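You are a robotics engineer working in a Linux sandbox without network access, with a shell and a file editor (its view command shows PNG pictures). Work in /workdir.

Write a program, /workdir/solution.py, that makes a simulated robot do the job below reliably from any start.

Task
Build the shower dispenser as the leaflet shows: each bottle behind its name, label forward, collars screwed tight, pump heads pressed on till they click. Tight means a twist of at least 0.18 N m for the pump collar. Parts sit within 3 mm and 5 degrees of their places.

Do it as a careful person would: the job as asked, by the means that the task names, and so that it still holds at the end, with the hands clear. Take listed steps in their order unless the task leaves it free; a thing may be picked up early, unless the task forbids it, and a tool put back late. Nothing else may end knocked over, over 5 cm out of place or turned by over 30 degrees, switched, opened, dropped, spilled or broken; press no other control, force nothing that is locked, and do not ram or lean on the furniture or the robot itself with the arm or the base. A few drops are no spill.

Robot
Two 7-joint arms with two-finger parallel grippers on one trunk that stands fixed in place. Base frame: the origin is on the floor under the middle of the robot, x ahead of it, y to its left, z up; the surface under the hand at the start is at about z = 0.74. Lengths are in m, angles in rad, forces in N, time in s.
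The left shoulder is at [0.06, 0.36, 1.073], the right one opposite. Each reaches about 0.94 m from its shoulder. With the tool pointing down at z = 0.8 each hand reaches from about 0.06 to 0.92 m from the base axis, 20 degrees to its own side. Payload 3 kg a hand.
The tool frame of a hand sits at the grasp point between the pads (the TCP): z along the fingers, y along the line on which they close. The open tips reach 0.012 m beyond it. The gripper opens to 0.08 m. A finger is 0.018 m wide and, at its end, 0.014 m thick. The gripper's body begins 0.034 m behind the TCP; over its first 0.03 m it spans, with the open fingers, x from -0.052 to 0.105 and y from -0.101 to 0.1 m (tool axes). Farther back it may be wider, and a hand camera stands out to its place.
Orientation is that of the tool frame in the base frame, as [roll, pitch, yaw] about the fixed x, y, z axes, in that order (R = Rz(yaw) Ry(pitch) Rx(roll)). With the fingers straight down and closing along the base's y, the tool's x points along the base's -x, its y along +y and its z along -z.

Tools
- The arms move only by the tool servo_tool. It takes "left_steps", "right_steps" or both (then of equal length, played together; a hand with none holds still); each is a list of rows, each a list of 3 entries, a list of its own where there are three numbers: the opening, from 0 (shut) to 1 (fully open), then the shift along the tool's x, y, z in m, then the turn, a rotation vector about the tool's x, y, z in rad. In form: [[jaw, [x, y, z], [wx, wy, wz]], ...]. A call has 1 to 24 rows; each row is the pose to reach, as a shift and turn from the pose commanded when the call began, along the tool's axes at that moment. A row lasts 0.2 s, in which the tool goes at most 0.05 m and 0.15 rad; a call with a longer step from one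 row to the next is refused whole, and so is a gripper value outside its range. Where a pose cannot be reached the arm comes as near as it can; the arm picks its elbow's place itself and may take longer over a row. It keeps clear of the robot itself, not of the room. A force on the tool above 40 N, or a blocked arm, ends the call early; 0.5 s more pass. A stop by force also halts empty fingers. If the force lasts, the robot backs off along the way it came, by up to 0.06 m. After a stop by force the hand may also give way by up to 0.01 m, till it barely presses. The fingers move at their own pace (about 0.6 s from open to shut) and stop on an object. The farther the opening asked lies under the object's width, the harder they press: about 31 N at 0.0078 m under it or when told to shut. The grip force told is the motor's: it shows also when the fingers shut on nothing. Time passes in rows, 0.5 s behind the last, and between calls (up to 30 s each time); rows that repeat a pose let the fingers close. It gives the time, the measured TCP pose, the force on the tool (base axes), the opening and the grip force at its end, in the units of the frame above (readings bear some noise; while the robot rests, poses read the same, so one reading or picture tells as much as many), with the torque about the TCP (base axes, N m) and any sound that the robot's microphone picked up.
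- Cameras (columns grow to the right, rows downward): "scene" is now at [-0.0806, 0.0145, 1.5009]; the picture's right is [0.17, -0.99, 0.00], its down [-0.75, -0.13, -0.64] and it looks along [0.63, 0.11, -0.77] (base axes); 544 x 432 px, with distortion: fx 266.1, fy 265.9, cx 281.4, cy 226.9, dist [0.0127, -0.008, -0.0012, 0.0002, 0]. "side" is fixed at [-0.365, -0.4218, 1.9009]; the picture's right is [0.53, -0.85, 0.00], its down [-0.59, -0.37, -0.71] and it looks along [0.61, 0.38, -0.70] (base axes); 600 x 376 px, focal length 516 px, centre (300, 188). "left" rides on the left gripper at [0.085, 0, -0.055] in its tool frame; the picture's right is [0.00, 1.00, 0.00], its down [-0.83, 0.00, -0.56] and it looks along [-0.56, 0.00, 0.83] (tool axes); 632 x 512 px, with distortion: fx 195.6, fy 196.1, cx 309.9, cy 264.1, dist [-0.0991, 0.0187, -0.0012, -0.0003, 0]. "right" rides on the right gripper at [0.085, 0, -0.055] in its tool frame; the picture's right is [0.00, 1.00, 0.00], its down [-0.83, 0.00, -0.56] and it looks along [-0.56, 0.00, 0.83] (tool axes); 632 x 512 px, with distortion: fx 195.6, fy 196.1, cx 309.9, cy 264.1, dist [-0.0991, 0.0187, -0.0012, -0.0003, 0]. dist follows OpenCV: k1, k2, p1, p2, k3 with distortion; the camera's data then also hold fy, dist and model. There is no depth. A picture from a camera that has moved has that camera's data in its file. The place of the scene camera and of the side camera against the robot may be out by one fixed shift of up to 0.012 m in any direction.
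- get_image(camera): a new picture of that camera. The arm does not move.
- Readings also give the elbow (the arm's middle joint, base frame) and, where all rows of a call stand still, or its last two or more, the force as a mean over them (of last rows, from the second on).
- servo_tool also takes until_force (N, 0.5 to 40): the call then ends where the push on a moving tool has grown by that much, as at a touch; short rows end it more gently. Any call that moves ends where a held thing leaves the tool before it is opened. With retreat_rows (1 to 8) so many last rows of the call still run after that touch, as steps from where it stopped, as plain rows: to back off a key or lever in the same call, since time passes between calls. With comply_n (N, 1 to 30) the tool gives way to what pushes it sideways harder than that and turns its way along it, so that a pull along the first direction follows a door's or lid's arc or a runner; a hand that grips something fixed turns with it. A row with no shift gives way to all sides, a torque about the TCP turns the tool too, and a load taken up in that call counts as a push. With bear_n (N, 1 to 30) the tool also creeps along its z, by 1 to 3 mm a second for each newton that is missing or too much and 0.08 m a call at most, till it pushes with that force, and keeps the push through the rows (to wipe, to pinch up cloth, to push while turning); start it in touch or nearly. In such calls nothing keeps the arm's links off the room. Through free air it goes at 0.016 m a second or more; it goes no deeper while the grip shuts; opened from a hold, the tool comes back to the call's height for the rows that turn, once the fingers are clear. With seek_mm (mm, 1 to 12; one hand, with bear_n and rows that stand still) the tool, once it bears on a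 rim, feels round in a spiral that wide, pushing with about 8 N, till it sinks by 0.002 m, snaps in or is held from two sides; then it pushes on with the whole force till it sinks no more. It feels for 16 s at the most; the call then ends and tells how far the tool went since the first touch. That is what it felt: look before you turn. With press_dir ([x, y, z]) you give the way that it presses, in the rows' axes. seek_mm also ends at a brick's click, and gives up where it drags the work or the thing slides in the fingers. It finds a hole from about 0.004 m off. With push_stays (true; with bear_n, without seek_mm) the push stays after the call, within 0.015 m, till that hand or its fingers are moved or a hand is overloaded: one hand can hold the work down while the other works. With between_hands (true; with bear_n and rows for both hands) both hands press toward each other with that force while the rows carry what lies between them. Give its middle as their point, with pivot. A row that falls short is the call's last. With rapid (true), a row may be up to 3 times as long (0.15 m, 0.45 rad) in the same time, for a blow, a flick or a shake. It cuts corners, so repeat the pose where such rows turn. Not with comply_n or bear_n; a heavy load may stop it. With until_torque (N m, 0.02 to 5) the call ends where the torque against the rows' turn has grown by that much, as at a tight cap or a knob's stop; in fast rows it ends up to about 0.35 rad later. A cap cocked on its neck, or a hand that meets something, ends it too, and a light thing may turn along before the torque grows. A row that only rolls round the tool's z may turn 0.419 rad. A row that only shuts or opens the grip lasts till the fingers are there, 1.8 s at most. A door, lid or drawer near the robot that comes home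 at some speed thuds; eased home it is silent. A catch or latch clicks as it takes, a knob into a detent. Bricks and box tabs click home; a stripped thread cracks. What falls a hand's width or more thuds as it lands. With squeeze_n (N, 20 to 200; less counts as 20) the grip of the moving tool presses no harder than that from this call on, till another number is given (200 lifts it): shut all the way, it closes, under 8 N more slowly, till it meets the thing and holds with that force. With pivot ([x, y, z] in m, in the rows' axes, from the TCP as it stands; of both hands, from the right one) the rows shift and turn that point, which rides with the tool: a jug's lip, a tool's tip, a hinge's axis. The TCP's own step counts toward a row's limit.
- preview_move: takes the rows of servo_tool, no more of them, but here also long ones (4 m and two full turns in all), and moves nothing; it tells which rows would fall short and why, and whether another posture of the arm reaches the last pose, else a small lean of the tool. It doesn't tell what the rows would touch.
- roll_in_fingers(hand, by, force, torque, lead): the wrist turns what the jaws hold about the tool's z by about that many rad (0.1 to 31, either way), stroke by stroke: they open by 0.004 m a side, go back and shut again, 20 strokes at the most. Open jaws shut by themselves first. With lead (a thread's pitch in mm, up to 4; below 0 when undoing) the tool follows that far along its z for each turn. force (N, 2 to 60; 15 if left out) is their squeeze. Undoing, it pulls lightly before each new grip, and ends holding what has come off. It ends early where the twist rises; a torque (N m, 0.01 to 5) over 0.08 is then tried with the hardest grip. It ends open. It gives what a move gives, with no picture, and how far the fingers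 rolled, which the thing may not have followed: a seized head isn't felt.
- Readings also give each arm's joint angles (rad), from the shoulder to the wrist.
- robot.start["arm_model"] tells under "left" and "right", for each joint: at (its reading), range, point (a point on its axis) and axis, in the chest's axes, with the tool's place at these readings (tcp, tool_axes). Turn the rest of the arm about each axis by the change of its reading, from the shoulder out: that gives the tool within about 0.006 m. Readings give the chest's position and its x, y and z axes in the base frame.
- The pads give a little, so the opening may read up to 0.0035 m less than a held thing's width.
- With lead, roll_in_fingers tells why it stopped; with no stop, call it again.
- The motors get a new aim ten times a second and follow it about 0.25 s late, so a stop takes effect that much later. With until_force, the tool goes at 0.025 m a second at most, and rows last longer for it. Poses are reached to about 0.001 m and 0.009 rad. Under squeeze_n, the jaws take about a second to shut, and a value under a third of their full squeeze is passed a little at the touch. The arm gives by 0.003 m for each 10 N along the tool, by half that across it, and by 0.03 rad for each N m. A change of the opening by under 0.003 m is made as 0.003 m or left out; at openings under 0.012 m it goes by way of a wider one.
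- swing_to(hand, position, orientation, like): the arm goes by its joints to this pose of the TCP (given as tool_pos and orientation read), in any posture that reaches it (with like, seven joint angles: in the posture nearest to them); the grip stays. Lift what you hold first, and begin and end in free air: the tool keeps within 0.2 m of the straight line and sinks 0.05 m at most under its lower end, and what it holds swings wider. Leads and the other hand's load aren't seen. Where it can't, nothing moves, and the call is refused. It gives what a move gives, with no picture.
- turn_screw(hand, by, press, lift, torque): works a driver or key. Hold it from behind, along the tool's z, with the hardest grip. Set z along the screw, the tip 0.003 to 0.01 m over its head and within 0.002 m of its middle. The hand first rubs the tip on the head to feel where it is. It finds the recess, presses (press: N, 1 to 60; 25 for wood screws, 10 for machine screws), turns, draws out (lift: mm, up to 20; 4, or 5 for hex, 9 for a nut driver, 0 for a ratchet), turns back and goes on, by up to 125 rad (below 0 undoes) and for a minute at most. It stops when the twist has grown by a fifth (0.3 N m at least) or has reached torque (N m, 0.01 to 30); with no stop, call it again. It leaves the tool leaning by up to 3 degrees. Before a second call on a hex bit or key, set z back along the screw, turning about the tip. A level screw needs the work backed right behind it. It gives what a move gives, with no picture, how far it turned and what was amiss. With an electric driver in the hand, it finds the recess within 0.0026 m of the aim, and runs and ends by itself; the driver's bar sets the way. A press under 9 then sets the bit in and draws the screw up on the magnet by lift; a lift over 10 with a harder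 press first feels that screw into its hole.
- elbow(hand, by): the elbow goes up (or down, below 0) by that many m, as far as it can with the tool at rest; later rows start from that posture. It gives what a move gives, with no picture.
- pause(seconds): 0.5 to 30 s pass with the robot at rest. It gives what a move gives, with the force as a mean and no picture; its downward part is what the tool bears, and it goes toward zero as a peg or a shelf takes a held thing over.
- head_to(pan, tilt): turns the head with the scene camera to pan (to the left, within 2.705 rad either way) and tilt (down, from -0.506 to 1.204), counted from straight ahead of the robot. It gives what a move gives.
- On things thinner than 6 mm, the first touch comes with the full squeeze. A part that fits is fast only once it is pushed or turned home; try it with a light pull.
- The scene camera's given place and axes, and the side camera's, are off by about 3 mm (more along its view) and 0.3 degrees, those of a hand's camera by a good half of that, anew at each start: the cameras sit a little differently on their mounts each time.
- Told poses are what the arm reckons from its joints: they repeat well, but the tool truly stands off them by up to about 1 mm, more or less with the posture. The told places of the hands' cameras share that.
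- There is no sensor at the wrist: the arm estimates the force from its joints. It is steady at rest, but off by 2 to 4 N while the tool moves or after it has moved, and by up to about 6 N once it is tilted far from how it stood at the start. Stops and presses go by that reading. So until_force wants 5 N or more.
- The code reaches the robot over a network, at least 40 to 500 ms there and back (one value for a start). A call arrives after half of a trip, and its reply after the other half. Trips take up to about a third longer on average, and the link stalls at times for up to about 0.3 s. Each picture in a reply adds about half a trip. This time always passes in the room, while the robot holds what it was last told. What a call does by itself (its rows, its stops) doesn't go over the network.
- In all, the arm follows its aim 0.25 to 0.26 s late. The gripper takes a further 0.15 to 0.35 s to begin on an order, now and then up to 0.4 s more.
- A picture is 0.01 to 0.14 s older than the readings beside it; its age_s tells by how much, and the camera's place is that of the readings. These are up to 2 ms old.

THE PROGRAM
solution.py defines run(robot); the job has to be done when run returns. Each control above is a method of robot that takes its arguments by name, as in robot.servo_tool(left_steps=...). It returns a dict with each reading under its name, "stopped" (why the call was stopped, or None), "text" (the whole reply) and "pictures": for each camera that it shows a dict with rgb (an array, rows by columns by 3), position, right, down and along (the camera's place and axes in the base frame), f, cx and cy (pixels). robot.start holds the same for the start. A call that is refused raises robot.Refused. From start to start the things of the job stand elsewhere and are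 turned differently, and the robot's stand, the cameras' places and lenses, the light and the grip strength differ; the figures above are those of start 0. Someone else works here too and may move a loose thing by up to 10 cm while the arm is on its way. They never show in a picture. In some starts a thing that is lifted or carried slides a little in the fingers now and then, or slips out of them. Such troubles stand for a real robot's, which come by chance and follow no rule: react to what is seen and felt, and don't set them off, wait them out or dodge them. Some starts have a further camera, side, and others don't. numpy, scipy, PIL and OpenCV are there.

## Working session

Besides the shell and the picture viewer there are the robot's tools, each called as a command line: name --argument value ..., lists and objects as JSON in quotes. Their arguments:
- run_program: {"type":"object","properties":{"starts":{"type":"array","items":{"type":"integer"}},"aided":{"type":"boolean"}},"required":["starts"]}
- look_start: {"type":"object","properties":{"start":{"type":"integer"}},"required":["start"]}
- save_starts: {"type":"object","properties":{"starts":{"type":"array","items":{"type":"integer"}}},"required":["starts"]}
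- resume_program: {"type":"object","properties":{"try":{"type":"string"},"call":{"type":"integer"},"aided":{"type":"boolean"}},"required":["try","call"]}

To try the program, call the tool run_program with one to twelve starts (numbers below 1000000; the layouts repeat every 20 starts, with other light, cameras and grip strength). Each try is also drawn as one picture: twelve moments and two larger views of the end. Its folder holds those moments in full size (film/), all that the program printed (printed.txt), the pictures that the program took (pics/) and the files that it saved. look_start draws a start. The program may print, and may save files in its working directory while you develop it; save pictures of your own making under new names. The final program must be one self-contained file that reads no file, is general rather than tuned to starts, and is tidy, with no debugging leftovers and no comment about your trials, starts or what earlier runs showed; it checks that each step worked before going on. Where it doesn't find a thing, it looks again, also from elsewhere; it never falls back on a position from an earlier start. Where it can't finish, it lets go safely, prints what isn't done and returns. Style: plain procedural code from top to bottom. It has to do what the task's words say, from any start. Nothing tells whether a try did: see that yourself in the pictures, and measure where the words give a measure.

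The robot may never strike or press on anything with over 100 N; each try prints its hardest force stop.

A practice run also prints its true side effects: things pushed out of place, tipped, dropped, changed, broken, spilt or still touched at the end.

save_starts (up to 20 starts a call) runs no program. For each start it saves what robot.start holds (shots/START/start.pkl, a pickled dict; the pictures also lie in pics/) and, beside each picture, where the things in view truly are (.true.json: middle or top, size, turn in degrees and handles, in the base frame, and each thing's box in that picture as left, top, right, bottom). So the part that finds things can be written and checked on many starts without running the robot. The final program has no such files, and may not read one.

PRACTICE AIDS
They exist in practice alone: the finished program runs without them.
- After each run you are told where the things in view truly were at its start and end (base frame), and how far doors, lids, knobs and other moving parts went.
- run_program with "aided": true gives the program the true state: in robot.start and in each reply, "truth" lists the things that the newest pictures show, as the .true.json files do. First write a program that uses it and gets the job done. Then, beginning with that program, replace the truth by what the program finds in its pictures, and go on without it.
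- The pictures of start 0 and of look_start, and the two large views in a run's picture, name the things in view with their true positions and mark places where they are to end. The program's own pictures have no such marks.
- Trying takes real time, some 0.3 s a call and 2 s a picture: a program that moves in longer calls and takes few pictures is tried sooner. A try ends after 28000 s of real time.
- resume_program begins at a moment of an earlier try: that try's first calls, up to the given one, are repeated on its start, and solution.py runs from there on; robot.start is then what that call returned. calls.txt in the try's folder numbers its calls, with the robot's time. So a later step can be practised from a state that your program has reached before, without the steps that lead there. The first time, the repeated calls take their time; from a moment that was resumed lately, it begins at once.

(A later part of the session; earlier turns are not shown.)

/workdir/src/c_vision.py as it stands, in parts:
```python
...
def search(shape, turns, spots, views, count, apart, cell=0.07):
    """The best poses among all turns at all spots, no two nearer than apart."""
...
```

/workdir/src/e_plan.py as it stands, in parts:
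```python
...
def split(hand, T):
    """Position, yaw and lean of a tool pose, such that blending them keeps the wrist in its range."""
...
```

run_program --starts '[111,283,227,265,261,208,308,233,310,279,213,101]' --aided true

```text
start 111: the program ran to its end; ended at 875 s after 508 calls; force stops 0; side effects: none; picture: runs/035_start111/film.png
truly, at the start (base frame, m): locking bar middle [0.52, 0.1, 0.764], turned -90.0 degrees; square shampoo bottle middle [0.624, 0.316, 0.81], turned -69.0 degrees; dispenser pump middle [0.72, -0.08, 0.808], turned -90.0 degrees; square conditioner bottle middle [0.701, 0.282, 0.81], turned -113.0 degrees; dispenser pump middle [0.72, -0.14, 0.808], turned -90.0 degrees; square shower gel bottle middle [0.706, 0.368, 0.81], turned -146.0 degrees; dispenser pump middle [0.72, -0.2, 0.808], turned -90.0 degrees; pump collar middle [0.63, -0.075, 0.759], turned -90.0 degrees; pump head middle [0.536, -0.075, 0.761], turned -90.0 degrees; pump collar middle [0.63, -0.141, 0.759], turned -90.0 degrees; pump head middle [0.536, -0.141, 0.761], turned -90.0 degrees; pump collar middle [0.63, -0.207, 0.759], turned -90.0 degrees; pump head middle [0.536, -0.207, 0.761], turned -90.0 degrees; letter flap of flat 8 middle [0.492, -0.496, 1.04], turned to -0.0 degrees (shut 0.0, open 80.0); letter box door of flat 8 middle [0.492, -0.496, 1.007], turned to 0.0 degrees (shut 0.0, open 88.0); letter box door of flat 6 middle [0.492, -0.496, 1.132], turned to 0.0 degrees (shut 0.0, open 88.0)
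truly, at the end (base frame, m): locking bar middle [0.661, 0.1, 0.858], turned -90.0 degrees; square shampoo bottle middle [0.661, 0.169, 0.817], turned -90.0 degrees; dispenser pump middle [0.661, 0.168, 0.851], turned -84.0 degrees; square conditioner bottle middle [0.661, 0.101, 0.817], turned -90.0 degrees; dispenser pump middle [0.661, 0.101, 0.851], turned -91.0 degrees; square shower gel bottle middle [0.661, 0.033, 0.817], turned -90.0 degrees; dispenser pump middle [0.661, 0.033, 0.851], turned -42.0 degrees; pump collar middle [0.661, 0.169, 0.873], turned -86.0 degrees; pump head middle [0.652, 0.101, 0.904], turned -91.0 degrees; pump collar middle [0.661, 0.033, 0.873], turned -60.0 degrees; pump head middle [0.653, 0.168, 0.904], turned -89.0 degrees; pump collar middle [0.661, 0.101, 0.873], turned -101.0 degrees; pump head middle [0.652, 0.033, 0.904], turned -90.0 degrees; letter flap of flat 8 middle [0.492, -0.496, 1.04], turned to -0.0 degrees (shut 0.0, open 80.0); letter box door of flat 8 middle [0.492, -0.496, 1.007], turned to 0.0 degrees (shut 0.0, open 88.0); letter box door of flat 6 middle [0.492, -0.496, 1.132], turned to 0.0 degrees (shut 0.0, open 88.0)
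truly, parts that move: letter flap of flat 8 turns from 0 (shut) to 80 (open) degrees: -0 at the start, -0 to -0 on the way, -0 at the end; letter box door of flat 8 turns from 0 (shut) to 88 (open) degrees: 0 at the start, 0 to 0 on the way, 0 at the end; letter box door of flat 6 turns from 0 (shut) to 88 (open) degrees: 0 at the start, 0 to 0 on the way, 0 at the end; letter box lock of flat 7 turns from 0 (shut) to 90 (open) degrees: 0 at the start, 0 to 0 on the way, 0 at the end; letter flap of flat 7 turns from 0 (shut) to 80 (open) degrees: -0 at the start, -0 to -0 on the way, -0 at the end; letter box door of flat 7 turns from 0 (shut) to 88 (open) degrees: 0 at the start, 0 to 0 on the way, 0 at the end
The dispenser is built.

start 283: the program ran to its end; ended at 853 s after 502 calls; force stops 0; side effects: none; picture: runs/035_start283/film.png
truly, at the start (base frame, m): locking bar middle [0.57, 0.0, 0.764], turned -90.0 degrees; square shampoo bottle middle [0.665, 0.237, 0.81], turned -69.0 degrees; dispenser pump middle [0.77, -0.18, 0.808], turned -90.0 degrees; square conditioner bottle middle [0.77, 0.18, 0.81], turned -90.0 degrees; dispenser pump middle [0.77, -0.24, 0.808], turned -90.0 degrees; square shower gel bottle middle [0.77, 0.29, 0.81], turned -90.0 degrees; dispenser pump middle [0.77, -0.3, 0.808], turned -90.0 degrees; pump collar middle [0.68, -0.175, 0.759], turned -90.0 degrees; pump head middle [0.586, -0.175, 0.761], turned -90.0 degrees; pump collar middle [0.68, -0.241, 0.759], turned -90.0 degrees; pump head middle [0.586, -0.241, 0.761], turned -90.0 degrees; pump collar middle [0.68, -0.307, 0.759], turned -90.0 degrees; pump head middle [0.586, -0.307, 0.761], turned -90.0 degrees; letter box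 door of flat 6 middle [0.542, -0.596, 1.132], turned to 0.0 degrees (shut 0.0, open 88.0); letter flap of flat 8 middle [0.542, -0.596, 1.04], turned to -0.0 degrees (shut 0.0, open 80.0); letter flap of flat 6 middle [0.542, -0.596, 1.165], turned to -0.0 degrees (shut 0.0, open 80.0)
truly, at the end (base frame, m): locking bar middle [0.71, 0.0, 0.858], turned -90.0 degrees; square shampoo bottle middle [0.711, 0.068, 0.817], turned -90.0 degrees; dispenser pump middle [0.711, -0.068, 0.851], turned -98.0 degrees; square conditioner bottle middle [0.711, 0.001, 0.817], turned -90.0 degrees; dispenser pump middle [0.711, 0.068, 0.851], turned -82.0 degrees; square shower gel bottle middle [0.711, -0.067, 0.817], turned -90.0 degrees; dispenser pump middle [0.711, 0.001, 0.851], turned -89.0 degrees; pump collar middle [0.711, -0.067, 0.873], turned -84.0 degrees; pump head middle [0.702, -0.068, 0.904], turned -89.0 degrees; pump collar middle [0.711, 0.001, 0.873], turned -94.0 degrees; pump head middle [0.702, 0.001, 0.904], turned -90.0 degrees; pump collar middle [0.711, 0.068, 0.873], turned -101.0 degrees; pump head middle [0.702, 0.068, 0.904], turned -89.0 degrees; letter flap of flat 8 middle [0.542, -0.596, 1.04], turned to -0.0 degrees (shut 0.0, open 80.0); letter box door of flat 8 middle [0.542, -0.596, 1.007], turned to 0.0 degrees (shut 0.0, open 88.0); letter box door of flat 6 middle [0.542, -0.596, 1.132], turned to 0.0 degrees (shut 0.0, open 88.0)
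truly, parts that move: letter box door of flat 6 turns from 0 (shut) to 88 (open) degrees: 0 at the start, 0 to 0 on the way, 0 at the end; letter flap of flat 8 turns from 0 (shut) to 80 (open) degrees: -0 at the start, -0 to -0 on the way, -0 at the end; letter flap of flat 6 turns from 0 (shut) to 80 (open) degrees: -0 at the start, -0 to -0 on the way, -0 at the end; letter box lock of flat 7 turns from 0 (shut) to 90 (open) degrees: 0 at the start, 0 to 0 on the way, 0 at the end; letter flap of flat 7 turns from 0 (shut) to 80 (open) degrees: -0 at the start, -0 to -0 on the way, -0 at the end; letter box door of flat 8 turns from 0 (shut) to 88 (open) degrees: 0 at the start, 0 to 0 on the way, 0 at the end; letter box door of flat 7 turns from 0 (shut) to 88 (open) degrees: 0 at the start, 0 to 0 on the way, 0 at the end
The dispenser is built.

start 227: the program ran to its end; ended at 797 s after 506 calls; force stops 0; side effects: none; picture: runs/035_start227/film.png
truly, at the start (base frame, m): locking bar middle [0.52, 0.0, 0.764], turned -90.0 degrees; square shampoo bottle middle [0.62, 0.25, 0.81], turned -90.0 degrees; dispenser pump middle [0.72, -0.18, 0.808], turned -90.0 degrees; square conditioner bottle middle [0.72, 0.18, 0.81], turned -90.0 degrees; dispenser pump middle [0.72, -0.24, 0.808], turned -90.0 degrees; square shower gel bottle middle [0.709, 0.275, 0.81], turned 42.0 degrees; dispenser pump middle [0.72, -0.3, 0.808], turned -90.0 degrees; pump collar middle [0.63, -0.175, 0.759], turned -90.0 degrees; pump head middle [0.536, -0.175, 0.761], turned -90.0 degrees; pump collar middle [0.63, -0.241, 0.759], turned -90.0 degrees; pump head middle [0.536, -0.241, 0.761], turned -90.0 degrees; pump collar middle [0.63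, -0.307, 0.759], turned -90.0 degrees; pump head middle [0.537, -0.319, 0.761], turned 11.0 degrees; letter box door of flat 6 middle [0.492, -0.596, 1.132], turned to 0.0 degrees (shut 0.0, open 88.0); letter flap of flat 8 middle [0.492, -0.596, 1.04], turned to -0.0 degrees (shut 0.0, open 80.0); letter flap of flat 6 middle [0.492, -0.596, 1.165], turned to -0.0 degrees (shut 0.0, open 80.0)
truly, at the end (base frame, m): locking bar middle [0.66, 0.0, 0.858], turned -90.0 degrees; square shampoo bottle middle [0.661, 0.069, 0.817], turned -90.0 degrees; dispenser pump middle [0.661, -0.068, 0.851], turned -92.0 degrees; square conditioner bottle middle [0.661, 0.001, 0.817], turned -90.0 degrees; dispenser pump middle [0.661, 0.068, 0.851], turned -86.0 degrees; square shower gel bottle middle [0.66, -0.068, 0.817], turned -91.0 degrees; dispenser pump middle [0.66, 0.001, 0.851], turned -91.0 degrees; pump collar middle [0.66, -0.068, 0.873], turned -83.0 degrees; pump head middle [0.652, 0.001, 0.904], turned -90.0 degrees; pump collar middle [0.661, 0.001, 0.873], turned -104.0 degrees; pump head middle [0.653, 0.068, 0.904], turned -90.0 degrees; pump collar middle [0.661, 0.069, 0.873], turned -88.0 degrees; pump head middle [0.652, -0.068, 0.904], turned -90.0 degrees; letter flap of flat 8 middle [0.492, -0.596, 1.04], turned to -0.0 degrees (shut 0.0, open 80.0); letter box door of flat 8 middle [0.492, -0.596, 1.007], turned to 0.0 degrees (shut 0.0, open 88.0); letter box door of flat 6 middle [0.492, -0.596, 1.132], turned to 0.0 degrees (shut 0.0, open 88.0)
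truly, parts that move: letter box door of flat 6 turns from 0 (shut) to 88 (open) degrees: 0 at the start, 0 to 0 on the way, 0 at the end; letter flap of flat 8 turns from 0 (shut) to 80 (open) degrees: -0 at the start, -0 to -0 on the way, -0 at the end; letter flap of flat 6 turns from 0 (shut) to 80 (open) degrees: -0 at the start, -0 to -0 on the way, -0 at the end; letter box door of flat 7 turns from 0 (shut) to 88 (open) degrees: 0 at the start, 0 to 0 on the way, 0 at the end; letter box door of flat 8 turns from 0 (shut) to 88 (open) degrees: 0 at the start, 0 to 0 on the way, 0 at the end; letter box lock of flat 8 turns from 0 (shut) to 90 (open) degrees: 0 at the start, 0 to 0 on the way, 0 at the end
The dispenser is built.

start 265: the program ran to its end; ended at 898 s after 498 calls; force stops 0; side effects: none; picture: runs/035_start265/film.png
truly, at the start (base frame, m): locking bar middle [0.47, 0.05, 0.764], turned -90.0 degrees; square shampoo bottle middle [0.57, 0.3, 0.81], turned -90.0 degrees; dispenser pump middle [0.67, -0.13, 0.808], turned -90.0 degrees; square conditioner bottle middle [0.658, 0.238, 0.81], turned 87.0 degrees; dispenser pump middle [0.67, -0.19, 0.808], turned -90.0 degrees; square shower gel bottle middle [0.665, 0.316, 0.81], turned 37.0 degrees; dispenser pump middle [0.67, -0.25, 0.808], turned -90.0 degrees; pump collar middle [0.581, -0.107, 0.759], turned -55.0 degrees; pump head middle [0.486, -0.125, 0.761], turned -90.0 degrees; pump collar middle [0.58, -0.191, 0.759], turned -90.0 degrees; pump head middle [0.486, -0.191, 0.761], turned -90.0 degrees; pump collar middle [0.595, -0.246, 0.759], turned -169.0 degrees; pump head middle [0.486, -0.257, 0.761], turned -90.0 degrees; letter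 flap of flat 8 middle [0.442, -0.546, 1.04], turned to -0.0 degrees (shut 0.0, open 80.0); letter box door of flat 8 middle [0.442, -0.546, 1.007], turned to 0.0 degrees (shut 0.0, open 88.0); letter box door of flat 6 middle [0.442, -0.546, 1.132], turned to 0.0 degrees (shut 0.0, open 88.0)
truly, at the end (base frame, m): locking bar middle [0.61, 0.051, 0.858], turned -90.0 degrees; square shampoo bottle middle [0.611, 0.119, 0.817], turned -90.0 degrees; dispenser pump middle [0.611, 0.119, 0.851], turned -89.0 degrees; square conditioner bottle middle [0.611, 0.051, 0.817], turned -90.0 degrees; dispenser pump middle [0.611, 0.051, 0.851], turned -91.0 degrees; square shower gel bottle middle [0.611, -0.018, 0.817], turned -91.0 degrees; dispenser pump middle [0.61, -0.018, 0.851], turned -100.0 degrees; pump collar middle [0.611, -0.018, 0.873], turned -52.0 degrees; pump head middle [0.602, -0.018, 0.904], turned -91.0 degrees; pump collar middle [0.611, 0.119, 0.873], turned -39.0 degrees; pump head middle [0.602, 0.051, 0.904], turned -90.0 degrees; pump collar middle [0.611, 0.051, 0.873], turned 177.0 degrees; pump head middle [0.602, 0.119, 0.904], turned -90.0 degrees; letter box door of flat 8 middle [0.442, -0.546, 1.007], turned to 0.0 degrees (shut 0.0, open 88.0); letter box door of flat 6 middle [0.442, -0.546, 1.132], turned to 0.0 degrees (shut 0.0, open 88.0); letter box lock of flat 7 middle [0.612, -0.56, 0.99], turned to 0.0 degrees (shut 0.0, open 90.0)
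truly, parts that move: letter flap of flat 8 turns from 0 (shut) to 80 (open) degrees: -0 at the start, -0 to -0 on the way, -0 at the end; letter box door of flat 8 turns from 0 (shut) to 88 (open) degrees: 0 at the start, 0 to 0 on the way, 0 at the end; letter box door of flat 6 turns from 0 (shut) to 88 (open) degrees: 0 at the start, 0 to 0 on the way, 0 at the end; letter box lock of flat 7 turns from 0 (shut) to 90 (open) degrees: 0 at the start, 0 to 0 on the way, 0 at the end
The dispenser is built.

start 261: the program ran to its end; ended at 984 s after 513 calls; force stops 0; side effects: none; picture: runs/035_start261/film.png
truly, at the start (base frame, m): locking bar middle [0.47, 0.15, 0.764], turned -90.0 degrees; square shampoo bottle middle [0.57, 0.4, 0.81], turned -90.0 degrees; dispenser pump middle [0.67, -0.03, 0.808], turned -90.0 degrees; square conditioner bottle middle [0.67, 0.33, 0.81], turned -90.0 degrees; dispenser pump middle [0.67, -0.09, 0.808], turned -90.0 degrees; square shower gel bottle middle [0.67, 0.44, 0.81], turned -90.0 degrees; dispenser pump middle [0.67, -0.15, 0.808], turned -90.0 degrees; pump collar middle [0.58, -0.025, 0.759], turned -90.0 degrees; pump head middle [0.486, -0.025, 0.761], turned -90.0 degrees; pump collar middle [0.58, -0.091, 0.759], turned -90.0 degrees; pump head middle [0.486, -0.091, 0.761], turned -90.0 degrees; pump collar middle [0.58, -0.157, 0.759], turned -90.0 degrees; pump head middle [0.48, -0.169, 0.761], turned -95.0 degrees; letter flap of flat 8 middle [0.442, -0.446, 1.04], turned to -0.0 degrees (shut 0.0, open 80.0); letter box door of flat 8 middle [0.442, -0.446, 1.007], turned to 0.0 degrees (shut 0.0, open 88.0); letter box door of flat 6 middle [0.442, -0.446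, 1.132], turned to 0.0 degrees (shut 0.0, open 88.0)
truly, at the end (base frame, m): locking bar middle [0.61, 0.15, 0.858], turned -90.0 degrees; square shampoo bottle middle [0.611, 0.219, 0.817], turned -90.0 degrees; dispenser pump middle [0.611, 0.219, 0.851], turned -39.0 degrees; square conditioner bottle middle [0.611, 0.151, 0.817], turned -90.0 degrees; dispenser pump middle [0.611, 0.15, 0.851], turned -91.0 degrees; square shower gel bottle middle [0.611, 0.083, 0.817], turned -90.0 degrees; dispenser pump middle [0.61, 0.083, 0.851], turned -47.0 degrees; pump collar middle [0.611, 0.219, 0.873], turned -80.0 degrees; pump head middle [0.602, 0.219, 0.904], turned -89.0 degrees; pump collar middle [0.611, 0.151, 0.873], turned -80.0 degrees; pump head middle [0.602, 0.15, 0.904], turned -89.0 degrees; pump collar middle [0.611, 0.083, 0.873], turned -45.0 degrees; pump head middle [0.602, 0.083, 0.904], turned -90.0 degrees; letter flap of flat 8 middle [0.442, -0.446, 1.04], turned to -0.0 degrees (shut 0.0, open 80.0); letter box door of flat 8 middle [0.442, -0.446, 1.007], turned to 0.0 degrees (shut 0.0, open 88.0); letter box door of flat 6 middle [0.442, -0.446, 1.132], turned to 0.0 degrees (shut 0.0, open 88.0)
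truly, parts that move: letter flap of flat 8 turns from 0 (shut) to 80 (open) degrees: -0 at the start, -0 to -0 on the way, -0 at the end; letter box door of flat 8 turns from 0 (shut) to 88 (open) degrees: 0 at the start, 0 to 0 on the way, 0 at the end; letter box door of flat 6 turns from 0 (shut) to 88 (open) degrees: 0 at the start, 0 to 0 on the way, 0 at the end; letter box lock of flat 7 turns from 0 (shut) to 90 (open) degrees: 0 at the start, 0 to 0 on the way, 0 at the end; letter flap of flat 7 turns from 0 (shut) to 80 (open) degrees: -0 at the start, -0 to -0 on the way, -0 at the end; letter box door of flat 7 turns from 0 (shut) to 88 (open) degrees: 0 at the start, 0 to 0 on the way, 0 at the end
The dispenser is built.

start 208: the program ran to its end; ended at 826 s after 492 calls; force stops 0; side effects: none; picture: runs/035_start208/film.png
truly, at the start (base frame, m): locking bar middle [0.52, 0.0, 0.764], turned -90.0 degrees; square shampoo bottle middle [0.62, 0.25, 0.81], turned -90.0 degrees; dispenser pump middle [0.72, -0.18, 0.808], turned -90.0 degrees; square conditioner bottle middle [0.72, 0.18, 0.81], turned -90.0 degrees; dispenser pump middle [0.72, -0.24, 0.808], turned -90.0 degrees; square shower gel bottle middle [0.737, 0.309, 0.81], turned -176.0 degrees; dispenser pump middle [0.72, -0.3, 0.808], turned -90.0 degrees; pump collar middle [0.63, -0.175, 0.759], turned -90.0 degrees; pump head middle [0.554, -0.151, 0.761], turned 123.0 degrees; pump collar middle [0.63, -0.241, 0.759], turned -90.0 degrees; pump head middle [0.536, -0.241, 0.761], turned -90.0 degrees; pump collar middle [0.63, -0.307, 0.759], turned -90.0 degrees; pump head middle [0.536, -0.307, 0.761], turned -90.0 degrees; letter box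 door of flat 8 middle [0.492, -0.596, 1.007], turned to 0.0 degrees (shut 0.0, open 88.0); letter flap of flat 8 middle [0.492, -0.596, 1.04], turned to -0.0 degrees (shut 0.0, open 80.0); letter box door of flat 6 middle [0.492, -0.596, 1.132], turned to 0.0 degrees (shut 0.0, open 88.0)
truly, at the end (base frame, m): locking bar middle [0.66, 0.0, 0.858], turned -90.0 degrees; square shampoo bottle middle [0.661, 0.069, 0.817], turned -90.0 degrees; dispenser pump middle [0.661, -0.067, 0.851], turned -81.0 degrees; square conditioner bottle middle [0.661, 0.001, 0.817], turned -90.0 degrees; dispenser pump middle [0.661, 0.069, 0.851], turned -91.0 degrees; square shower gel bottle middle [0.661, -0.068, 0.817], turned -90.0 degrees; dispenser pump middle [0.661, 0.0, 0.851], turned -91.0 degrees; pump collar middle [0.661, -0.068, 0.873], turned -85.0 degrees; pump head middle [0.652, -0.067, 0.904], turned -88.0 degrees; pump collar middle [0.661, 0.001, 0.873], turned -101.0 degrees; pump head middle [0.653, 0.0, 0.904], turned -90.0 degrees; pump collar middle [0.661, 0.069, 0.873], turned -102.0 degrees; pump head middle [0.652, 0.069, 0.904], turned -90.0 degrees; letter flap of flat 8 middle [0.492, -0.596, 1.04], turned to -0.0 degrees (shut 0.0, open 80.0); letter box door of flat 8 middle [0.492, -0.596, 1.007], turned to 0.0 degrees (shut 0.0, open 88.0); letter box door of flat 6 middle [0.492, -0.596, 1.132], turned to 0.0 degrees (shut 0.0, open 88.0)
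truly, parts that move: letter box door of flat 8 turns from 0 (shut) to 88 (open) degrees: 0 at the start, 0 to 0 on the way, 0 at the end; letter flap of flat 8 turns from 0 (shut) to 80 (open) degrees: -0 at the start, -0 to -0 on the way, -0 at the end; letter box door of flat 6 turns from 0 (shut) to 88 (open) degrees: 0 at the start, 0 to 0 on the way, 0 at the end; letter box door of flat 5 turns from 0 (shut) to 88 (open) degrees: 0 at the start, 0 to 0 on the way, 0 at the end; letter flap of flat 5 turns from 0 (shut) to 80 (open) degrees: -0 at the start, -0 to -0 on the way, -0 at the end
The dispenser is built.

start 308: the program ran to its end; ended at 863 s after 538 calls; force stops 0; side effects: none; picture: runs/035_start308/film.png
truly, at the start (base frame, m): locking bar middle [0.52, 0.0, 0.764], turned -90.0 degrees; square shampoo bottle middle [0.62, 0.25, 0.81], turned -90.0 degrees; dispenser pump middle [0.72, -0.18, 0.808], turned -90.0 degrees; square conditioner bottle middle [0.72, 0.18, 0.81], turned -90.0 degrees; dispenser pump middle [0.72, -0.24, 0.808], turned -90.0 degrees; square shower gel bottle middle [0.737, 0.309, 0.81], turned -176.0 degrees; dispenser pump middle [0.72, -0.3, 0.808], turned -90.0 degrees; pump collar middle [0.63, -0.175, 0.759], turned -90.0 degrees; pump head middle [0.554, -0.151, 0.761], turned 123.0 degrees; pump collar middle [0.63, -0.241, 0.759], turned -90.0 degrees; pump head middle [0.536, -0.241, 0.761], turned -90.0 degrees; pump collar middle [0.63, -0.307, 0.759], turned -90.0 degrees; pump head middle [0.536, -0.307, 0.761], turned -90.0 degrees; letter box door of flat 8 middle [0.492, -0.596, 1.007], turned to 0.0 degrees (shut 0.0, open 88.0); letter flap of flat 8 middle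 [0.492, -0.596, 1.04], turned to -0.0 degrees (shut 0.0, open 80.0); letter box door of flat 6 middle [0.492, -0.596, 1.132], turned to 0.0 degrees (shut 0.0, open 88.0)
truly, at the end (base frame, m): locking bar middle [0.66, 0.0, 0.858], turned -90.0 degrees; square shampoo bottle middle [0.661, 0.069, 0.817], turned -90.0 degrees; dispenser pump middle [0.661, -0.067, 0.851], turned -91.0 degrees; square conditioner bottle middle [0.661, 0.001, 0.817], turned -90.0 degrees; dispenser pump middle [0.661, 0.069, 0.851], turned -91.0 degrees; square shower gel bottle middle [0.661, -0.067, 0.817], turned -90.0 degrees; dispenser pump middle [0.66, 0.001, 0.851], turned -95.0 degrees; pump collar middle [0.661, -0.067, 0.873], turned -91.0 degrees; pump head middle [0.652, -0.067, 0.904], turned -92.0 degrees; pump collar middle [0.661, 0.001, 0.873], turned -102.0 degrees; pump head middle [0.652, 0.001, 0.904], turned -90.0 degrees; pump collar middle [0.661, 0.069, 0.873], turned -87.0 degrees; pump head middle [0.652, 0.069, 0.904], turned -89.0 degrees; letter flap of flat 8 middle [0.492, -0.596, 1.04], turned to -0.0 degrees (shut 0.0, open 80.0); letter box door of flat 8 middle [0.492, -0.596, 1.007], turned to 0.0 degrees (shut 0.0, open 88.0); letter box door of flat 6 middle [0.492, -0.596, 1.132], turned to 0.0 degrees (shut 0.0, open 88.0)
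truly, parts that move: letter box door of flat 8 turns from 0 (shut) to 88 (open) degrees: 0 at the start, 0 to 0 on the way, 0 at the end; letter flap of flat 8 turns from 0 (shut) to 80 (open) degrees: -0 at the start, -0 to -0 on the way, -0 at the end; letter box door of flat 6 turns from 0 (shut) to 88 (open) degrees: 0 at the start, 0 to 0 on the way, 0 at the end; letter box door of flat 5 turns from 0 (shut) to 88 (open) degrees: 0 at the start, 0 to 0 on the way, 0 at the end
The dispenser is built.

start 233: the program ran to its end; ended at 912 s after 516 calls; force stops 0; side effects: none; picture: runs/035_start233/film.png
truly, at the start (base frame, m): locking bar middle [0.57, 0.05, 0.764], turned -90.0 degrees; square shampoo bottle middle [0.67, 0.3, 0.81], turned -90.0 degrees; dispenser pump middle [0.77, -0.13, 0.808], turned -90.0 degrees; square conditioner bottle middle [0.77, 0.23, 0.81], turned -90.0 degrees; dispenser pump middle [0.77, -0.19, 0.808], turned -90.0 degrees; square shower gel bottle middle [0.758, 0.331, 0.81], turned 162.0 degrees; dispenser pump middle [0.77, -0.25, 0.808], turned -90.0 degrees; pump collar middle [0.68, -0.125, 0.759], turned -90.0 degrees; pump head middle [0.615, -0.102, 0.761], turned 139.0 degrees; pump collar middle [0.68, -0.191, 0.759], turned -90.0 degrees; pump head middle [0.586, -0.191, 0.761], turned -90.0 degrees; pump collar middle [0.693, -0.272, 0.759], turned -60.0 degrees; pump head middle [0.586, -0.257, 0.761], turned -90.0 degrees; letter flap of flat 8 middle [0.542, -0.546, 1.04], turned to -0.0 degrees (shut 0.0, open 80.0); letter box door of flat 8 middle [0.542, -0.546, 1.007], turned to 0.0 degrees (shut 0.0, open 88.0); letter box door of flat 6 middle [0.542, -0.546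, 1.132], turned to 0.0 degrees (shut 0.0, open 88.0)
truly, at the end (base frame, m): locking bar middle [0.71, 0.05, 0.858], turned -90.0 degrees; square shampoo bottle middle [0.711, 0.119, 0.817], turned -90.0 degrees; dispenser pump middle [0.71, -0.017, 0.851], turned -84.0 degrees; square conditioner bottle middle [0.711, 0.051, 0.817], turned -90.0 degrees; dispenser pump middle [0.71, 0.118, 0.851], turned -82.0 degrees; square shower gel bottle middle [0.711, -0.017, 0.817], turned -90.0 degrees; dispenser pump middle [0.71, 0.05, 0.851], turned -87.0 degrees; pump collar middle [0.711, -0.017, 0.873], turned -86.0 degrees; pump head middle [0.702, -0.017, 0.904], turned -92.0 degrees; pump collar middle [0.711, 0.051, 0.873], turned -85.0 degrees; pump head middle [0.702, 0.05, 0.904], turned -90.0 degrees; pump collar middle [0.711, 0.119, 0.873], turned -49.0 degrees; pump head middle [0.702, 0.118, 0.904], turned -91.0 degrees; letter flap of flat 8 middle [0.542, -0.546, 1.04], turned to -0.0 degrees (shut 0.0, open 80.0); letter box door of flat 8 middle [0.542, -0.546, 1.007], turned to 0.0 degrees (shut 0.0, open 88.0); letter box door of flat 6 middle [0.542, -0.546, 1.132], turned to 0.0 degrees (shut 0.0, open 88.0)
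truly, parts that move: letter flap of flat 8 turns from 0 (shut) to 80 (open) degrees: -0 at the start, -0 to -0 on the way, -0 at the end; letter box door of flat 8 turns from 0 (shut) to 88 (open) degrees: 0 at the start, 0 to 0 on the way, 0 at the end; letter box door of flat 6 turns from 0 (shut) to 88 (open) degrees: 0 at the start, 0 to 0 on the way, 0 at the end; letter box lock of flat 7 turns from 0 (shut) to 90 (open) degrees: 0 at the start, 0 to 0 on the way, 0 at the end; letter flap of flat 7 turns from 0 (shut) to 80 (open) degrees: -0 at the start, -0 to -0 on the way, -0 at the end; letter box door of flat 7 turns from 0 (shut) to 88 (open) degrees: 0 at the start, 0 to 0 on the way, 0 at the end
The dispenser is built.

start 310: the program ran to its end; ended at 841 s after 520 calls; force stops 0; side effects: none; picture: runs/035_start310/film.png
truly, at the start (base frame, m): locking bar middle [0.52, 0.15, 0.764], turned -90.0 degrees; square shampoo bottle middle [0.62, 0.4, 0.81], turned -90.0 degrees; dispenser pump middle [0.72, -0.03, 0.808], turned -90.0 degrees; square conditioner bottle middle [0.731, 0.328, 0.81], turned 77.0 degrees; dispenser pump middle [0.72, -0.09, 0.808], turned -90.0 degrees; square shower gel bottle middle [0.72, 0.44, 0.81], turned -90.0 degrees; dispenser pump middle [0.72, -0.15, 0.808], turned -90.0 degrees; pump collar middle [0.63, -0.025, 0.759], turned -90.0 degrees; pump head middle [0.536, -0.025, 0.761], turned -90.0 degrees; pump collar middle [0.63, -0.091, 0.759], turned -90.0 degrees; pump head middle [0.565, -0.108, 0.761], turned 97.0 degrees; pump collar middle [0.641, -0.172, 0.759], turned -120.0 degrees; pump head middle [0.54, -0.167, 0.761], turned -94.0 degrees; letter box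 door of flat 8 middle [0.492, -0.446, 1.007], turned to 0.0 degrees (shut 0.0, open 88.0); letter flap of flat 8 middle [0.492, -0.446, 1.04], turned to -0.0 degrees (shut 0.0, open 80.0); letter box door of flat 6 middle [0.492, -0.446, 1.132], turned to 0.0 degrees (shut 0.0, open 88.0)
truly, at the end (base frame, m): locking bar middle [0.66, 0.15, 0.858], turned -90.0 degrees; square shampoo bottle middle [0.661, 0.219, 0.817], turned -90.0 degrees; dispenser pump middle [0.661, 0.219, 0.851], turned -31.0 degrees; square conditioner bottle middle [0.66, 0.15, 0.817], turned -90.0 degrees; dispenser pump middle [0.661, 0.15, 0.851], turned -27.0 degrees; square shower gel bottle middle [0.66, 0.083, 0.817], turned -90.0 degrees; dispenser pump middle [0.66, 0.082, 0.851], turned -28.0 degrees; pump collar middle [0.66, 0.15, 0.873], turned -83.0 degrees; pump head middle [0.652, 0.219, 0.904], turned -89.0 degrees; pump collar middle [0.66, 0.083, 0.873], turned -38.0 degrees; pump head middle [0.652, 0.082, 0.904], turned -90.0 degrees; pump collar middle [0.661, 0.219, 0.873], turned -67.0 degrees; pump head middle [0.652, 0.15, 0.904], turned -90.0 degrees; letter flap of flat 8 middle [0.492, -0.446, 1.04], turned to -0.0 degrees (shut 0.0, open 80.0); letter box door of flat 8 middle [0.492, -0.446, 1.007], turned to 0.0 degrees (shut 0.0, open 88.0); letter box door of flat 6 middle [0.492, -0.446, 1.132], turned to 0.0 degrees (shut 0.0, open 88.0)
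truly, parts that move: letter box door of flat 8 turns from 0 (shut) to 88 (open) degrees: 0 at the start, 0 to 0 on the way, 0 at the end; letter flap of flat 8 turns from 0 (shut) to 80 (open) degrees: -0 at the start, -0 to -0 on the way, -0 at the end; letter box door of flat 6 turns from 0 (shut) to 88 (open) degrees: 0 at the start, 0 to 0 on the way, 0 at the end; letter box lock of flat 7 turns from 0 (shut) to 90 (open) degrees: 0 at the start, 0 to 0 on the way, 0 at the end; letter flap of flat 7 turns from 0 (shut) to 80 (open) degrees: -0 at the start, -0 to -0 on the way, -0 at the end; letter box door of flat 7 turns from 0 (shut) to 88 (open) degrees: 0 at the start, 0 to 0 on the way, 0 at the end
The dispenser is built.

start 279: the program ran to its end; ended at 941 s after 511 calls; force stops 0; side effects: none; picture: runs/035_start279/film.png
truly, at the start (base frame, m): locking bar middle [0.47, 0.15, 0.764], turned -90.0 degrees; square shampoo bottle middle [0.57, 0.4, 0.81], turned -90.0 degrees; dispenser pump middle [0.67, -0.03, 0.808], turned -90.0 degrees; square conditioner bottle middle [0.67, 0.33, 0.81], turned -90.0 degrees; dispenser pump middle [0.67, -0.09, 0.808], turned -90.0 degrees; square shower gel bottle middle [0.657, 0.42, 0.81], turned 39.0 degrees; dispenser pump middle [0.67, -0.15, 0.808], turned -90.0 degrees; pump collar middle [0.586, -0.043, 0.759], turned -94.0 degrees; pump head middle [0.486, -0.025, 0.761], turned -90.0 degrees; pump collar middle [0.58, -0.091, 0.759], turned -90.0 degrees; pump head middle [0.486, -0.091, 0.761], turned -90.0 degrees; pump collar middle [0.58, -0.157, 0.759], turned -90.0 degrees; pump head middle [0.486, -0.157, 0.761], turned -90.0 degrees; letter box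 lock of flat 5 middle [0.612, -0.46, 1.115], turned to 0.0 degrees (shut 0.0, open 90.0); letter flap of flat 7 middle [0.712, -0.446, 1.04], turned to -0.0 degrees (shut 0.0, open 80.0); letter box lock of flat 7 middle [0.612, -0.46, 0.99], turned to 0.0 degrees (shut 0.0, open 90.0)
truly, at the end (base frame, m): locking bar middle [0.61, 0.15, 0.858], turned -90.0 degrees; square shampoo bottle middle [0.611, 0.218, 0.817], turned -90.0 degrees; dispenser pump middle [0.611, 0.219, 0.851], turned -44.0 degrees; square conditioner bottle middle [0.611, 0.151, 0.817], turned -90.0 degrees; dispenser pump middle [0.611, 0.151, 0.851], turned -88.0 degrees; square shower gel bottle middle [0.611, 0.083, 0.817], turned -90.0 degrees; dispenser pump middle [0.611, 0.083, 0.851], turned -32.0 degrees; pump collar middle [0.611, 0.151, 0.873], turned -77.0 degrees; pump head middle [0.602, 0.218, 0.904], turned -88.0 degrees; pump collar middle [0.611, 0.083, 0.873], turned -26.0 degrees; pump head middle [0.602, 0.151, 0.904], turned -90.0 degrees; pump collar middle [0.611, 0.218, 0.873], turned -87.0 degrees; pump head middle [0.602, 0.083, 0.904], turned -90.0 degrees; letter flap of flat 8 middle [0.442, -0.446, 1.04], turned to -0.0 degrees (shut 0.0, open 80.0); letter box door of flat 8 middle [0.442, -0.446, 1.007], turned to 0.0 degrees (shut 0.0, open 88.0); letter box door of flat 6 middle [0.442, -0.446, 1.132], turned to 0.0 degrees (shut 0.0, open 88.0)
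truly, parts that move: letter box lock of flat 5 turns from 0 (shut) to 90 (open) degrees: 0 at the start, 0 to 0 on the way, 0 at the end; letter flap of flat 7 turns from 0 (shut) to 80 (open) degrees: -0 at the start, -0 to -0 on the way, -0 at the end; letter box lock of flat 7 turns from 0 (shut) to 90 (open) degrees: 0 at the start, 0 to 0 on the way, 0 at the end; letter flap of flat 8 turns from 0 (shut) to 80 (open) degrees: -0 at the start, -0 to -0 on the way, -0 at the end; letter box door of flat 8 turns from 0 (shut) to 88 (open) degrees: 0 at the start, 0 to 0 on the way, 0 at the end; letter box door of flat 6 turns from 0 (shut) to 88 (open) degrees: 0 at the start, 0 to 0 on the way, 0 at the end; letter box door of flat 7 turns from 0 (shut) to 88 (open) degrees: 0 at the start, 0 to 0 on the way, 0 at the end
The dispenser is built.

start 213: the program ran to its end; ended at 853 s after 494 calls; force stops 0; side effects: none; picture: runs/035_start213/film.png
truly, at the start (base frame, m): locking bar middle [0.57, 0.05, 0.764], turned -90.0 degrees; square shampoo bottle middle [0.67, 0.3, 0.81], turned -90.0 degrees; dispenser pump middle [0.77, -0.13, 0.808], turned -90.0 degrees; square conditioner bottle middle [0.77, 0.23, 0.81], turned -90.0 degrees; dispenser pump middle [0.77, -0.19, 0.808], turned -90.0 degrees; square shower gel bottle middle [0.758, 0.331, 0.81], turned 162.0 degrees; dispenser pump middle [0.77, -0.25, 0.808], turned -90.0 degrees; pump collar middle [0.68, -0.125, 0.759], turned -90.0 degrees; pump head middle [0.615, -0.102, 0.761], turned 139.0 degrees; pump collar middle [0.68, -0.191, 0.759], turned -90.0 degrees; pump head middle [0.586, -0.191, 0.761], turned -90.0 degrees; pump collar middle [0.693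, -0.272, 0.759], turned -60.0 degrees; pump head middle [0.586, -0.257, 0.761], turned -90.0 degrees; letter box door of flat 8 middle [0.542, -0.546, 1.007], turned to 0.0 degrees (shut 0.0, open 88.0); dispenser caddy middle [0.71, 0.05, 0.817], turned -90.0 degrees; grey work board middle [0.68, 0.05, 0.786], turned -90.0 degrees
truly, at the end (base frame, m): locking bar middle [0.71, 0.05, 0.858], turned -90.0 degrees; square shampoo bottle middle [0.711, 0.117, 0.817], turned -90.0 degrees; dispenser pump middle [0.711, -0.017, 0.851], turned -93.0 degrees; square conditioner bottle middle [0.711, 0.051, 0.817], turned -90.0 degrees; dispenser pump middle [0.711, 0.117, 0.851], turned -79.0 degrees; square shower gel bottle middle [0.711, -0.017, 0.817], turned -90.0 degrees; dispenser pump middle [0.71, 0.051, 0.851], turned -91.0 degrees; pump collar middle [0.711, -0.017, 0.873], turned -83.0 degrees; pump head middle [0.702, -0.017, 0.904], turned -91.0 degrees; pump collar middle [0.711, 0.051, 0.873], turned -103.0 degrees; pump head middle [0.702, 0.051, 0.904], turned -90.0 degrees; pump collar middle [0.711, 0.117, 0.873], turned -58.0 degrees; pump head middle [0.703, 0.117, 0.904], turned -89.0 degrees; letter flap of flat 8 middle [0.542, -0.546, 1.04], turned to -0.0 degrees (shut 0.0, open 80.0); letter box door of flat 8 middle [0.542, -0.546, 1.007], turned to 0.0 degrees (shut 0.0, open 88.0); letter box lock of flat 7 middle [0.712, -0.56, 0.99], turned to 0.0 degrees (shut 0.0, open 90.0)
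truly, parts that move: letter box door of flat 8 turns from 0 (shut) to 88 (open) degrees: 0 at the start, 0 to 0 on the way, 0 at the end; letter flap of flat 8 turns from 0 (shut) to 80 (open) degrees: -0 at the start, -0 to -0 on the way, -0 at the end; letter box lock of flat 7 turns from 0 (shut) to 90 (open) degrees: 0 at the start, 0 to 0 on the way, 0 at the end
The dispenser is built.

start 101: the program ran to its end; ended at 875 s after 534 calls; force stops 0; side effects: none; picture: runs/035_start101/film.png
truly, at the start (base frame, m): locking bar middle [0.47, 0.15, 0.764], turned -90.0 degrees; square shampoo bottle middle [0.57, 0.4, 0.81], turned -90.0 degrees; dispenser pump middle [0.67, -0.03, 0.808], turned -90.0 degrees; square conditioner bottle middle [0.67, 0.33, 0.81], turned -90.0 degrees; dispenser pump middle [0.67, -0.09, 0.808], turned -90.0 degrees; square shower gel bottle middle [0.67, 0.44, 0.81], turned -90.0 degrees; dispenser pump middle [0.67, -0.15, 0.808], turned -90.0 degrees; pump collar middle [0.58, -0.025, 0.759], turned -90.0 degrees; pump head middle [0.486, -0.025, 0.761], turned -90.0 degrees; pump collar middle [0.58, -0.091, 0.759], turned -90.0 degrees; pump head middle [0.486, -0.091, 0.761], turned -90.0 degrees; pump collar middle [0.58, -0.157, 0.759], turned -90.0 degrees; pump head middle [0.48, -0.169, 0.761], turned -95.0 degrees; dispenser caddy middle [0.61, 0.15, 0.817], turned -90.0 degrees; grey work board middle [0.58, 0.15, 0.786], turned -90.0 degrees; letter box lock of flat 7 middle [0.612, -0.46, 0.99], turned to 0.0 degrees (shut 0.0, open 90.0)
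truly, at the end (base frame, m): locking bar middle [0.611, 0.15, 0.858], turned -90.0 degrees; square shampoo bottle middle [0.611, 0.218, 0.817], turned -90.0 degrees; dispenser pump middle [0.612, 0.218, 0.851], turned -43.0 degrees; square conditioner bottle middle [0.611, 0.151, 0.817], turned -90.0 degrees; dispenser pump middle [0.611, 0.151, 0.851], turned -90.0 degrees; square shower gel bottle middle [0.611, 0.083, 0.817], turned -90.0 degrees; dispenser pump middle [0.611, 0.083, 0.851], turned -30.0 degrees; pump collar middle [0.611, 0.218, 0.873], turned -78.0 degrees; pump head middle [0.603, 0.219, 0.904], turned -90.0 degrees; pump collar middle [0.611, 0.151, 0.873], turned -93.0 degrees; pump head middle [0.602, 0.151, 0.904], turned -90.0 degrees; pump collar middle [0.611, 0.083, 0.873], turned -40.0 degrees; pump head middle [0.602, 0.083, 0.904], turned -90.0 degrees; letter flap of flat 8 middle [0.442, -0.446, 1.04], turned to -0.0 degrees (shut 0.0, open 80.0); letter box door of flat 8 middle [0.442, -0.446, 1.007], turned to 0.0 degrees (shut 0.0, open 88.0); letter box door of flat 6 middle [0.442, -0.446, 1.132], turned to 0.0 degrees (shut 0.0, open 88.0)
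truly, parts that move: letter box lock of flat 7 turns from 0 (shut) to 90 (open) degrees: 0 at the start, 0 to 0 on the way, 0 at the end; letter box door of flat 8 turns from 0 (shut) to 88 (open) degrees: 0 at the start, 0 to 0 on the way, 0 at the end; letter flap of flat 8 turns from 0 (shut) to 80 (open) degrees: -0 at the start, -0 to -0 on the way, -0 at the end; letter flap of flat 7 turns from 0 (shut) to 80 (open) degrees: -0 at the start, -0 to -0 on the way, -0 at the end; letter box door of flat 6 turns from 0 (shut) to 88 (open) degrees: 0 at the start, 0 to 0 on the way, 0 at the end; letter box door of flat 7 turns from 0 (shut) to 88 (open) degrees: 0 at the start, 0 to 0 on the way, 0 at the end
The dispenser is built.
```

```bash
cd /workdir && rm -rf tmp/src_v5 && cp -r src tmp/src_v5 && python3 tmp/sum.py '035_*' | cut -c1-130 | head -120
```

```text
===== 035_start101 875 #534  END cpu 78
  [bar 1] 170 #101  TROUBLE stopped in row 5 (right hand): the held thing left the tool; the commanded pose is now the measured on
  [bar 1] 172 #102  LOSE bar
  [bar 1] 183 #111  locate bar ['(-139.7 1.0 7.2 y0 l3.5)']
    tw collar 2 -.05 -.05 .01 .04 .07 -.03 .44* .49*
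    tw collar 1 .01 .05 .05 .48* .53*
    tw collar 0 .01 .05 .03 .01 -.02 .00 .40* .41*
  [head 1] 754 #454  LOSE head
  [head 1] 754 #454  TROUBLE a part has been moved
  [head 1] 764 #462  locate head ['(-48.5 -296.1 0.0 y9 l0.0)']
  [head 1] 789 #478  held change [ 0.4 -0.1 -0.2] [ -0.   -0.2 -19.3] err [0.3 0.3 0.2] y-0 true tilt 0
  [head 0] 838 #511  held change [ 0.2  0.1 -0.2] [ 0.1 -0.1 18.2] err [-0.2 -0.1 -0. ] y-0 true tilt 0
    clicks 3
===== 035_start111 875 #508  END cpu 65
    tw collar 2 .10 .01 .09 .01 .11 .33* .14* .55* .64*
    tw collar 1 -.02 -.05 .05 .53* .41*
    tw collar 0 -.11 .09 -.03 .09 -.05 -.05 .46* .54*
  [head 1] 787 #454  held change [ 1.3  0.1 -0.9] [ 0.  -0.9 15.7] err [ 1.3  0.2 -1.3] y1 true tilt 0
    clicks 3
===== 035_start208 826 #492  END cpu 67
    tw collar 2 -.04 .00 -.07 .02 -.03 -.01 .35* .33*
    tw collar 1 .02 .09 .04 .32* .41*
    tw collar 0 .05 .09 .17 .01 .10 -.12 .46* .33*
    clicks 3
===== 035_start213 853 #494  END cpu 66
    tw collar 2 .02 .03 .08 .03 .04 -.09 .56* .42*
    tw collar 1 .01 -.09 .13 .34* .52*
    tw collar 0 -.12 .08 .03 .00* .08 .01 .35* .42*
    clicks 3
===== 035_start227 797 #506  END cpu 65
    tw collar 2 -.08 .00* -.38 -.07 .19 -.05 .35* .37*
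    tw collar 1 -.02 .07 -.26 .14* .62* .41*
    tw collar 0 -.06 .20 -.09 -.22 .04 .04 .46* .21* .44* .53*
    clicks 3
===== 035_start233 912 #516  END cpu 67
  [collar 2] 331 #194  held change [ 0.8  0.2 -1.4] [0.  0.2 0. ] err [ 0.7  0.2 -0.9] y-30 true tilt 0
    tw collar 2 .02 .03 -.11 .02 .07 .06 .40* .36*
    tw collar 1 -.01 .13 -.10 .40* .36*
    tw collar 0 -.03 -.16 .01 .02 .00 .10 .48* .21* .41* .48*
  [head 2] 754 #424  held change [ 2.  -0.1 -0.5] [-0.  -2.2  1.7] err [ 2.1 -0.4  0.7] y1 true tilt 3
  [head 1] 833 #471  NOTE PULL True 0.6218455352533054
    clicks 3
===== 035_start261 984 #513  END cpu 74
    tw collar 2 .01 -.13 .05 -.11 .07 .06 .65* .09* .38* .39*
    tw collar 1 -.04 .03 -.14 .52* .49*
    tw collar 0 -.04 .03* -.03 .02* -.01 .01 .02* .27* .50*
    clicks 3
===== 035_start265 898 #498  END cpu 77
    tw collar 2 .03 .09 .03 .01* -.01 .51* .41*
    tw collar 1 -.02 .06 .11 .58* .41*
    tw collar 0 -.06 -.12 -.07 .01* .01* .03* .21* .54* .48*
    clicks 3
===== 035_start279 941 #511  END cpu 91
    tw collar 2 .14 .08 -.02 .02 -.01 .42* .61*
  [collar 1] 484 #262  LOSE collar
  [collar 1] 484 #262  TROUBLE a part has been moved
  [collar 1] 496 #270  locate collar ['(-60.1 -326.2 -0.0 y0 l0.0)']
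    tw collar 1 .00 -.02 .01 .31* .25* .43*
    tw collar 0 .02 .04 .04 .03 .07 .28* .42*
    clicks 3
===== 035_start283 853 #502  END cpu 65
    tw collar 2 .04* .00* .01 -.13 -.11 -.08 .49* .45*
    tw collar 1 .02* -.02 .14 -.02 .47* .43*
    tw collar 0 -.12 .14 .02 -.03 .11 .38* .54*
    clicks 3
===== 035_start308 863 #538  END cpu 66
    tw collar 2 -.03 -.02 .06 .05 .03 .06 .54* .08* .32* .50*
    tw collar 1 .01 -.06 .03* .11 .20* .48* .17* .44* .45*
    tw collar 0 .01* -.01 .02 .01* .01 .12 -.01 .46* .23*
  [head 0] 824 #512  held change [-0.7 -0.  -0.6] [-0.2 -0.6 14.1] err [ 0.4  0.  -0.6] y-2 true tilt 0
  [head 0] 828 #515  held change [ 0.8 -0.3  0.5] [-0.   0.   3.1] err [1.2 0.4 0.7] y1 true tilt 1
    clicks 3
===== 035_start310 841 #520  END cpu 79
    tw collar 2 .01 .00 -.09 .08 .08 .02 .37* .19* .45* .24*
    tw collar 1 .00 -.05 -.01 .02* .49* .29*
    tw collar 0 .05 .00 -.02 .10 -.01 .01 .51* .42*
    clicks 3
```

```bash
cd /workdir && python3 - <<'EOF'
import glob,re
for d in sorted(glob.glob('/workdir/runs/035_*')):
    cur=None;out=[]
    for l in open(d+'/log.txt'):
        if '== install' in l: cur=l.split('== install ')[1].split()[0]
        if cur!='head': continue
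        m=re.search(r'pick (\w+) cost (\S+) tilt (\S+) yaw (\S+)',l)
        if m: out.append('| c%s t%s w%s'%m.groups()[1:])
        m=re.search(r'picked open (\S+)',l)
        if m: out.append('o'+m.group(1))
        m=re.search(r'held change \[(.*?)\] \[(.*?)\]',l)
        if m: out.append(m.group(2).split()[2])
    print(d[-3:],*out)
EOF
grep -A16 "== install head 1" runs/035_start233/log.txt | cut -c1-130
```

```text
101 | c3.3 t10 w0 o20.0 -0.2 0.2 | c3.1 t0 w0 | c4.0 t0 w0 o20.0 -19.3 0. -0.1 | c4.4 t0 w0 o20.0 18.2 0.1 0.
111 | c2.9 t10 w0 o20.4 -0.9 -0.1 | c1.6 t0 w0 o20.4 15.7 -0. 0.1 | c2.8 t0 w0 o20.4 -0.4 0.1
208 | c1.5 t0 w0 o20.3 0.5 -0.1 | c1.4 t0 w0 o20.3 0.1 0.1 | c2.9 t0 w180 o20.3 -1.4 0.
213 | c3.2 t10 w0 o20.0 -0.4 -0. | c1.4 t0 w0 o20.0 -0.5 -0.1 | c2.7 t0 w180 o20.0 0.2 0.8
227 | c1.6 t0 w0 o20.3 -0.5 -0.1 | c1.6 t0 w0 o20.3 0. 0.1 | c2.8 t0 w0 o20.2 -0.4 0.
233 | c2.9 t10 w0 o20.3 1.7 0. -0. | c1.6 t0 w0 o20.3 -1. 0.1 | c2.3 t0 w180 o20.3 1.6 0.8
261 | c3.2 t10 w0 o20.1 -0.5 0.2 | c3.1 t0 w0 o20.1 0. 0. | c4.5 t0 w0 o20.1 0.6 0.3
265 | c1.6 t0 w0 o20.3 0.1 -0.2 | c1.6 t0 w0 o20.3 -0.9 0.1 | c2.0 t0 w0 o20.3 -0.2 0.1
279 | c3.4 t10 w0 o20.1 -1.6 -0.2 | c3.2 t0 w0 o20.5 0. 0.3 | c3.9 t0 w0 o20.5 -0.4 -0.
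283 | c2.0 t5 w0 o20.4 0.8 -0.5 | c1.5 t0 w0 o20.4 -0.1 -0. | c1.9 t0 w0 o20.4 -0.9 -0.3
308 | c1.4 t0 w0 o20.5 0.1 0.1 | c1.6 t0 w0 o20.5 -0.7 0.3 | c2.8 t0 w180 o20.5 14.1 3.1 0. -0.3
310 | c5.6 t20 w20 o19.6 -0.4 -0. | c4.8 t5 w0 o20.0 1.1 0. | c6.1 t0 w152 o19.6 -0.8 0.4
 792 #446  == install head 1 (-115.5 -240.7 0.1 y1 l0.0)
 792 #446  pick right cost 1.6 tilt 0 yaw 0 open 36 (0.2 -0.1 143.0 y0 l0.0)
 802 #452  hover (-115.4 -241.0 0.1 y-0 l0.0) err [ 0.2 -0.1 -0.5] y-0 true tilt 0
 808 #456  picked open 20.3 27.9
 816 #461  caddy (0.2 -0.1 -0.0 y-0 l0.0) -0.06 0.56 1.00 
 816 #461  held change [0.3 0.  0. ] [ 0. -0. -1.] err [ 1.1 -0.3 -0.8] y-0 true tilt 0
 816 #461  seat (-0.1 -0.5 143.0 y-0 l0.0) base err [ 0.3 -0.1 -0.7] y-1 true tilt 0
 820 #464  caddy (0.3 -0.1 -0.0 y-0 l0.0) -0.12 0.54 0.99 
 820 #464  held change [ 0.1 -0.  -0. ] [ 0.  -0.1  0.1] err [ 1.2 -0.5 -0.3] y0 true tilt 0
 820 #464  seat (-0.8 -0.6 143.0 y-0 l0.0) base err [-0.4 -0.3 -0.7] y-1 true tilt 0
 828 #467  pressed [0.4, -0.2, 20.8] (-1.1 0.2 143.0 y180 l179.8)
 831 #471  HEARD snap
 833 #471  NOTE PULL True 0.6218455352533054
 833 #471  lowered dz -14.7 [0.7, -0.9, 26.4]
 837 #475  seen (1.7 0.0 142.7 y-112 l0.1) 0.55 err [ 1.3 -0.1 -0.9] y-112 true tilt 3
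 847 #478  pressed [1.3, -0.1, 3.2] (2.6 0.3 173.7 y-110 l179.9)
 851 #482  seen (0.3 0.0 143.0 y-0 l0.0) 0.70 err [-0.  -0.1 -0.6] y-0 true tilt 0
```

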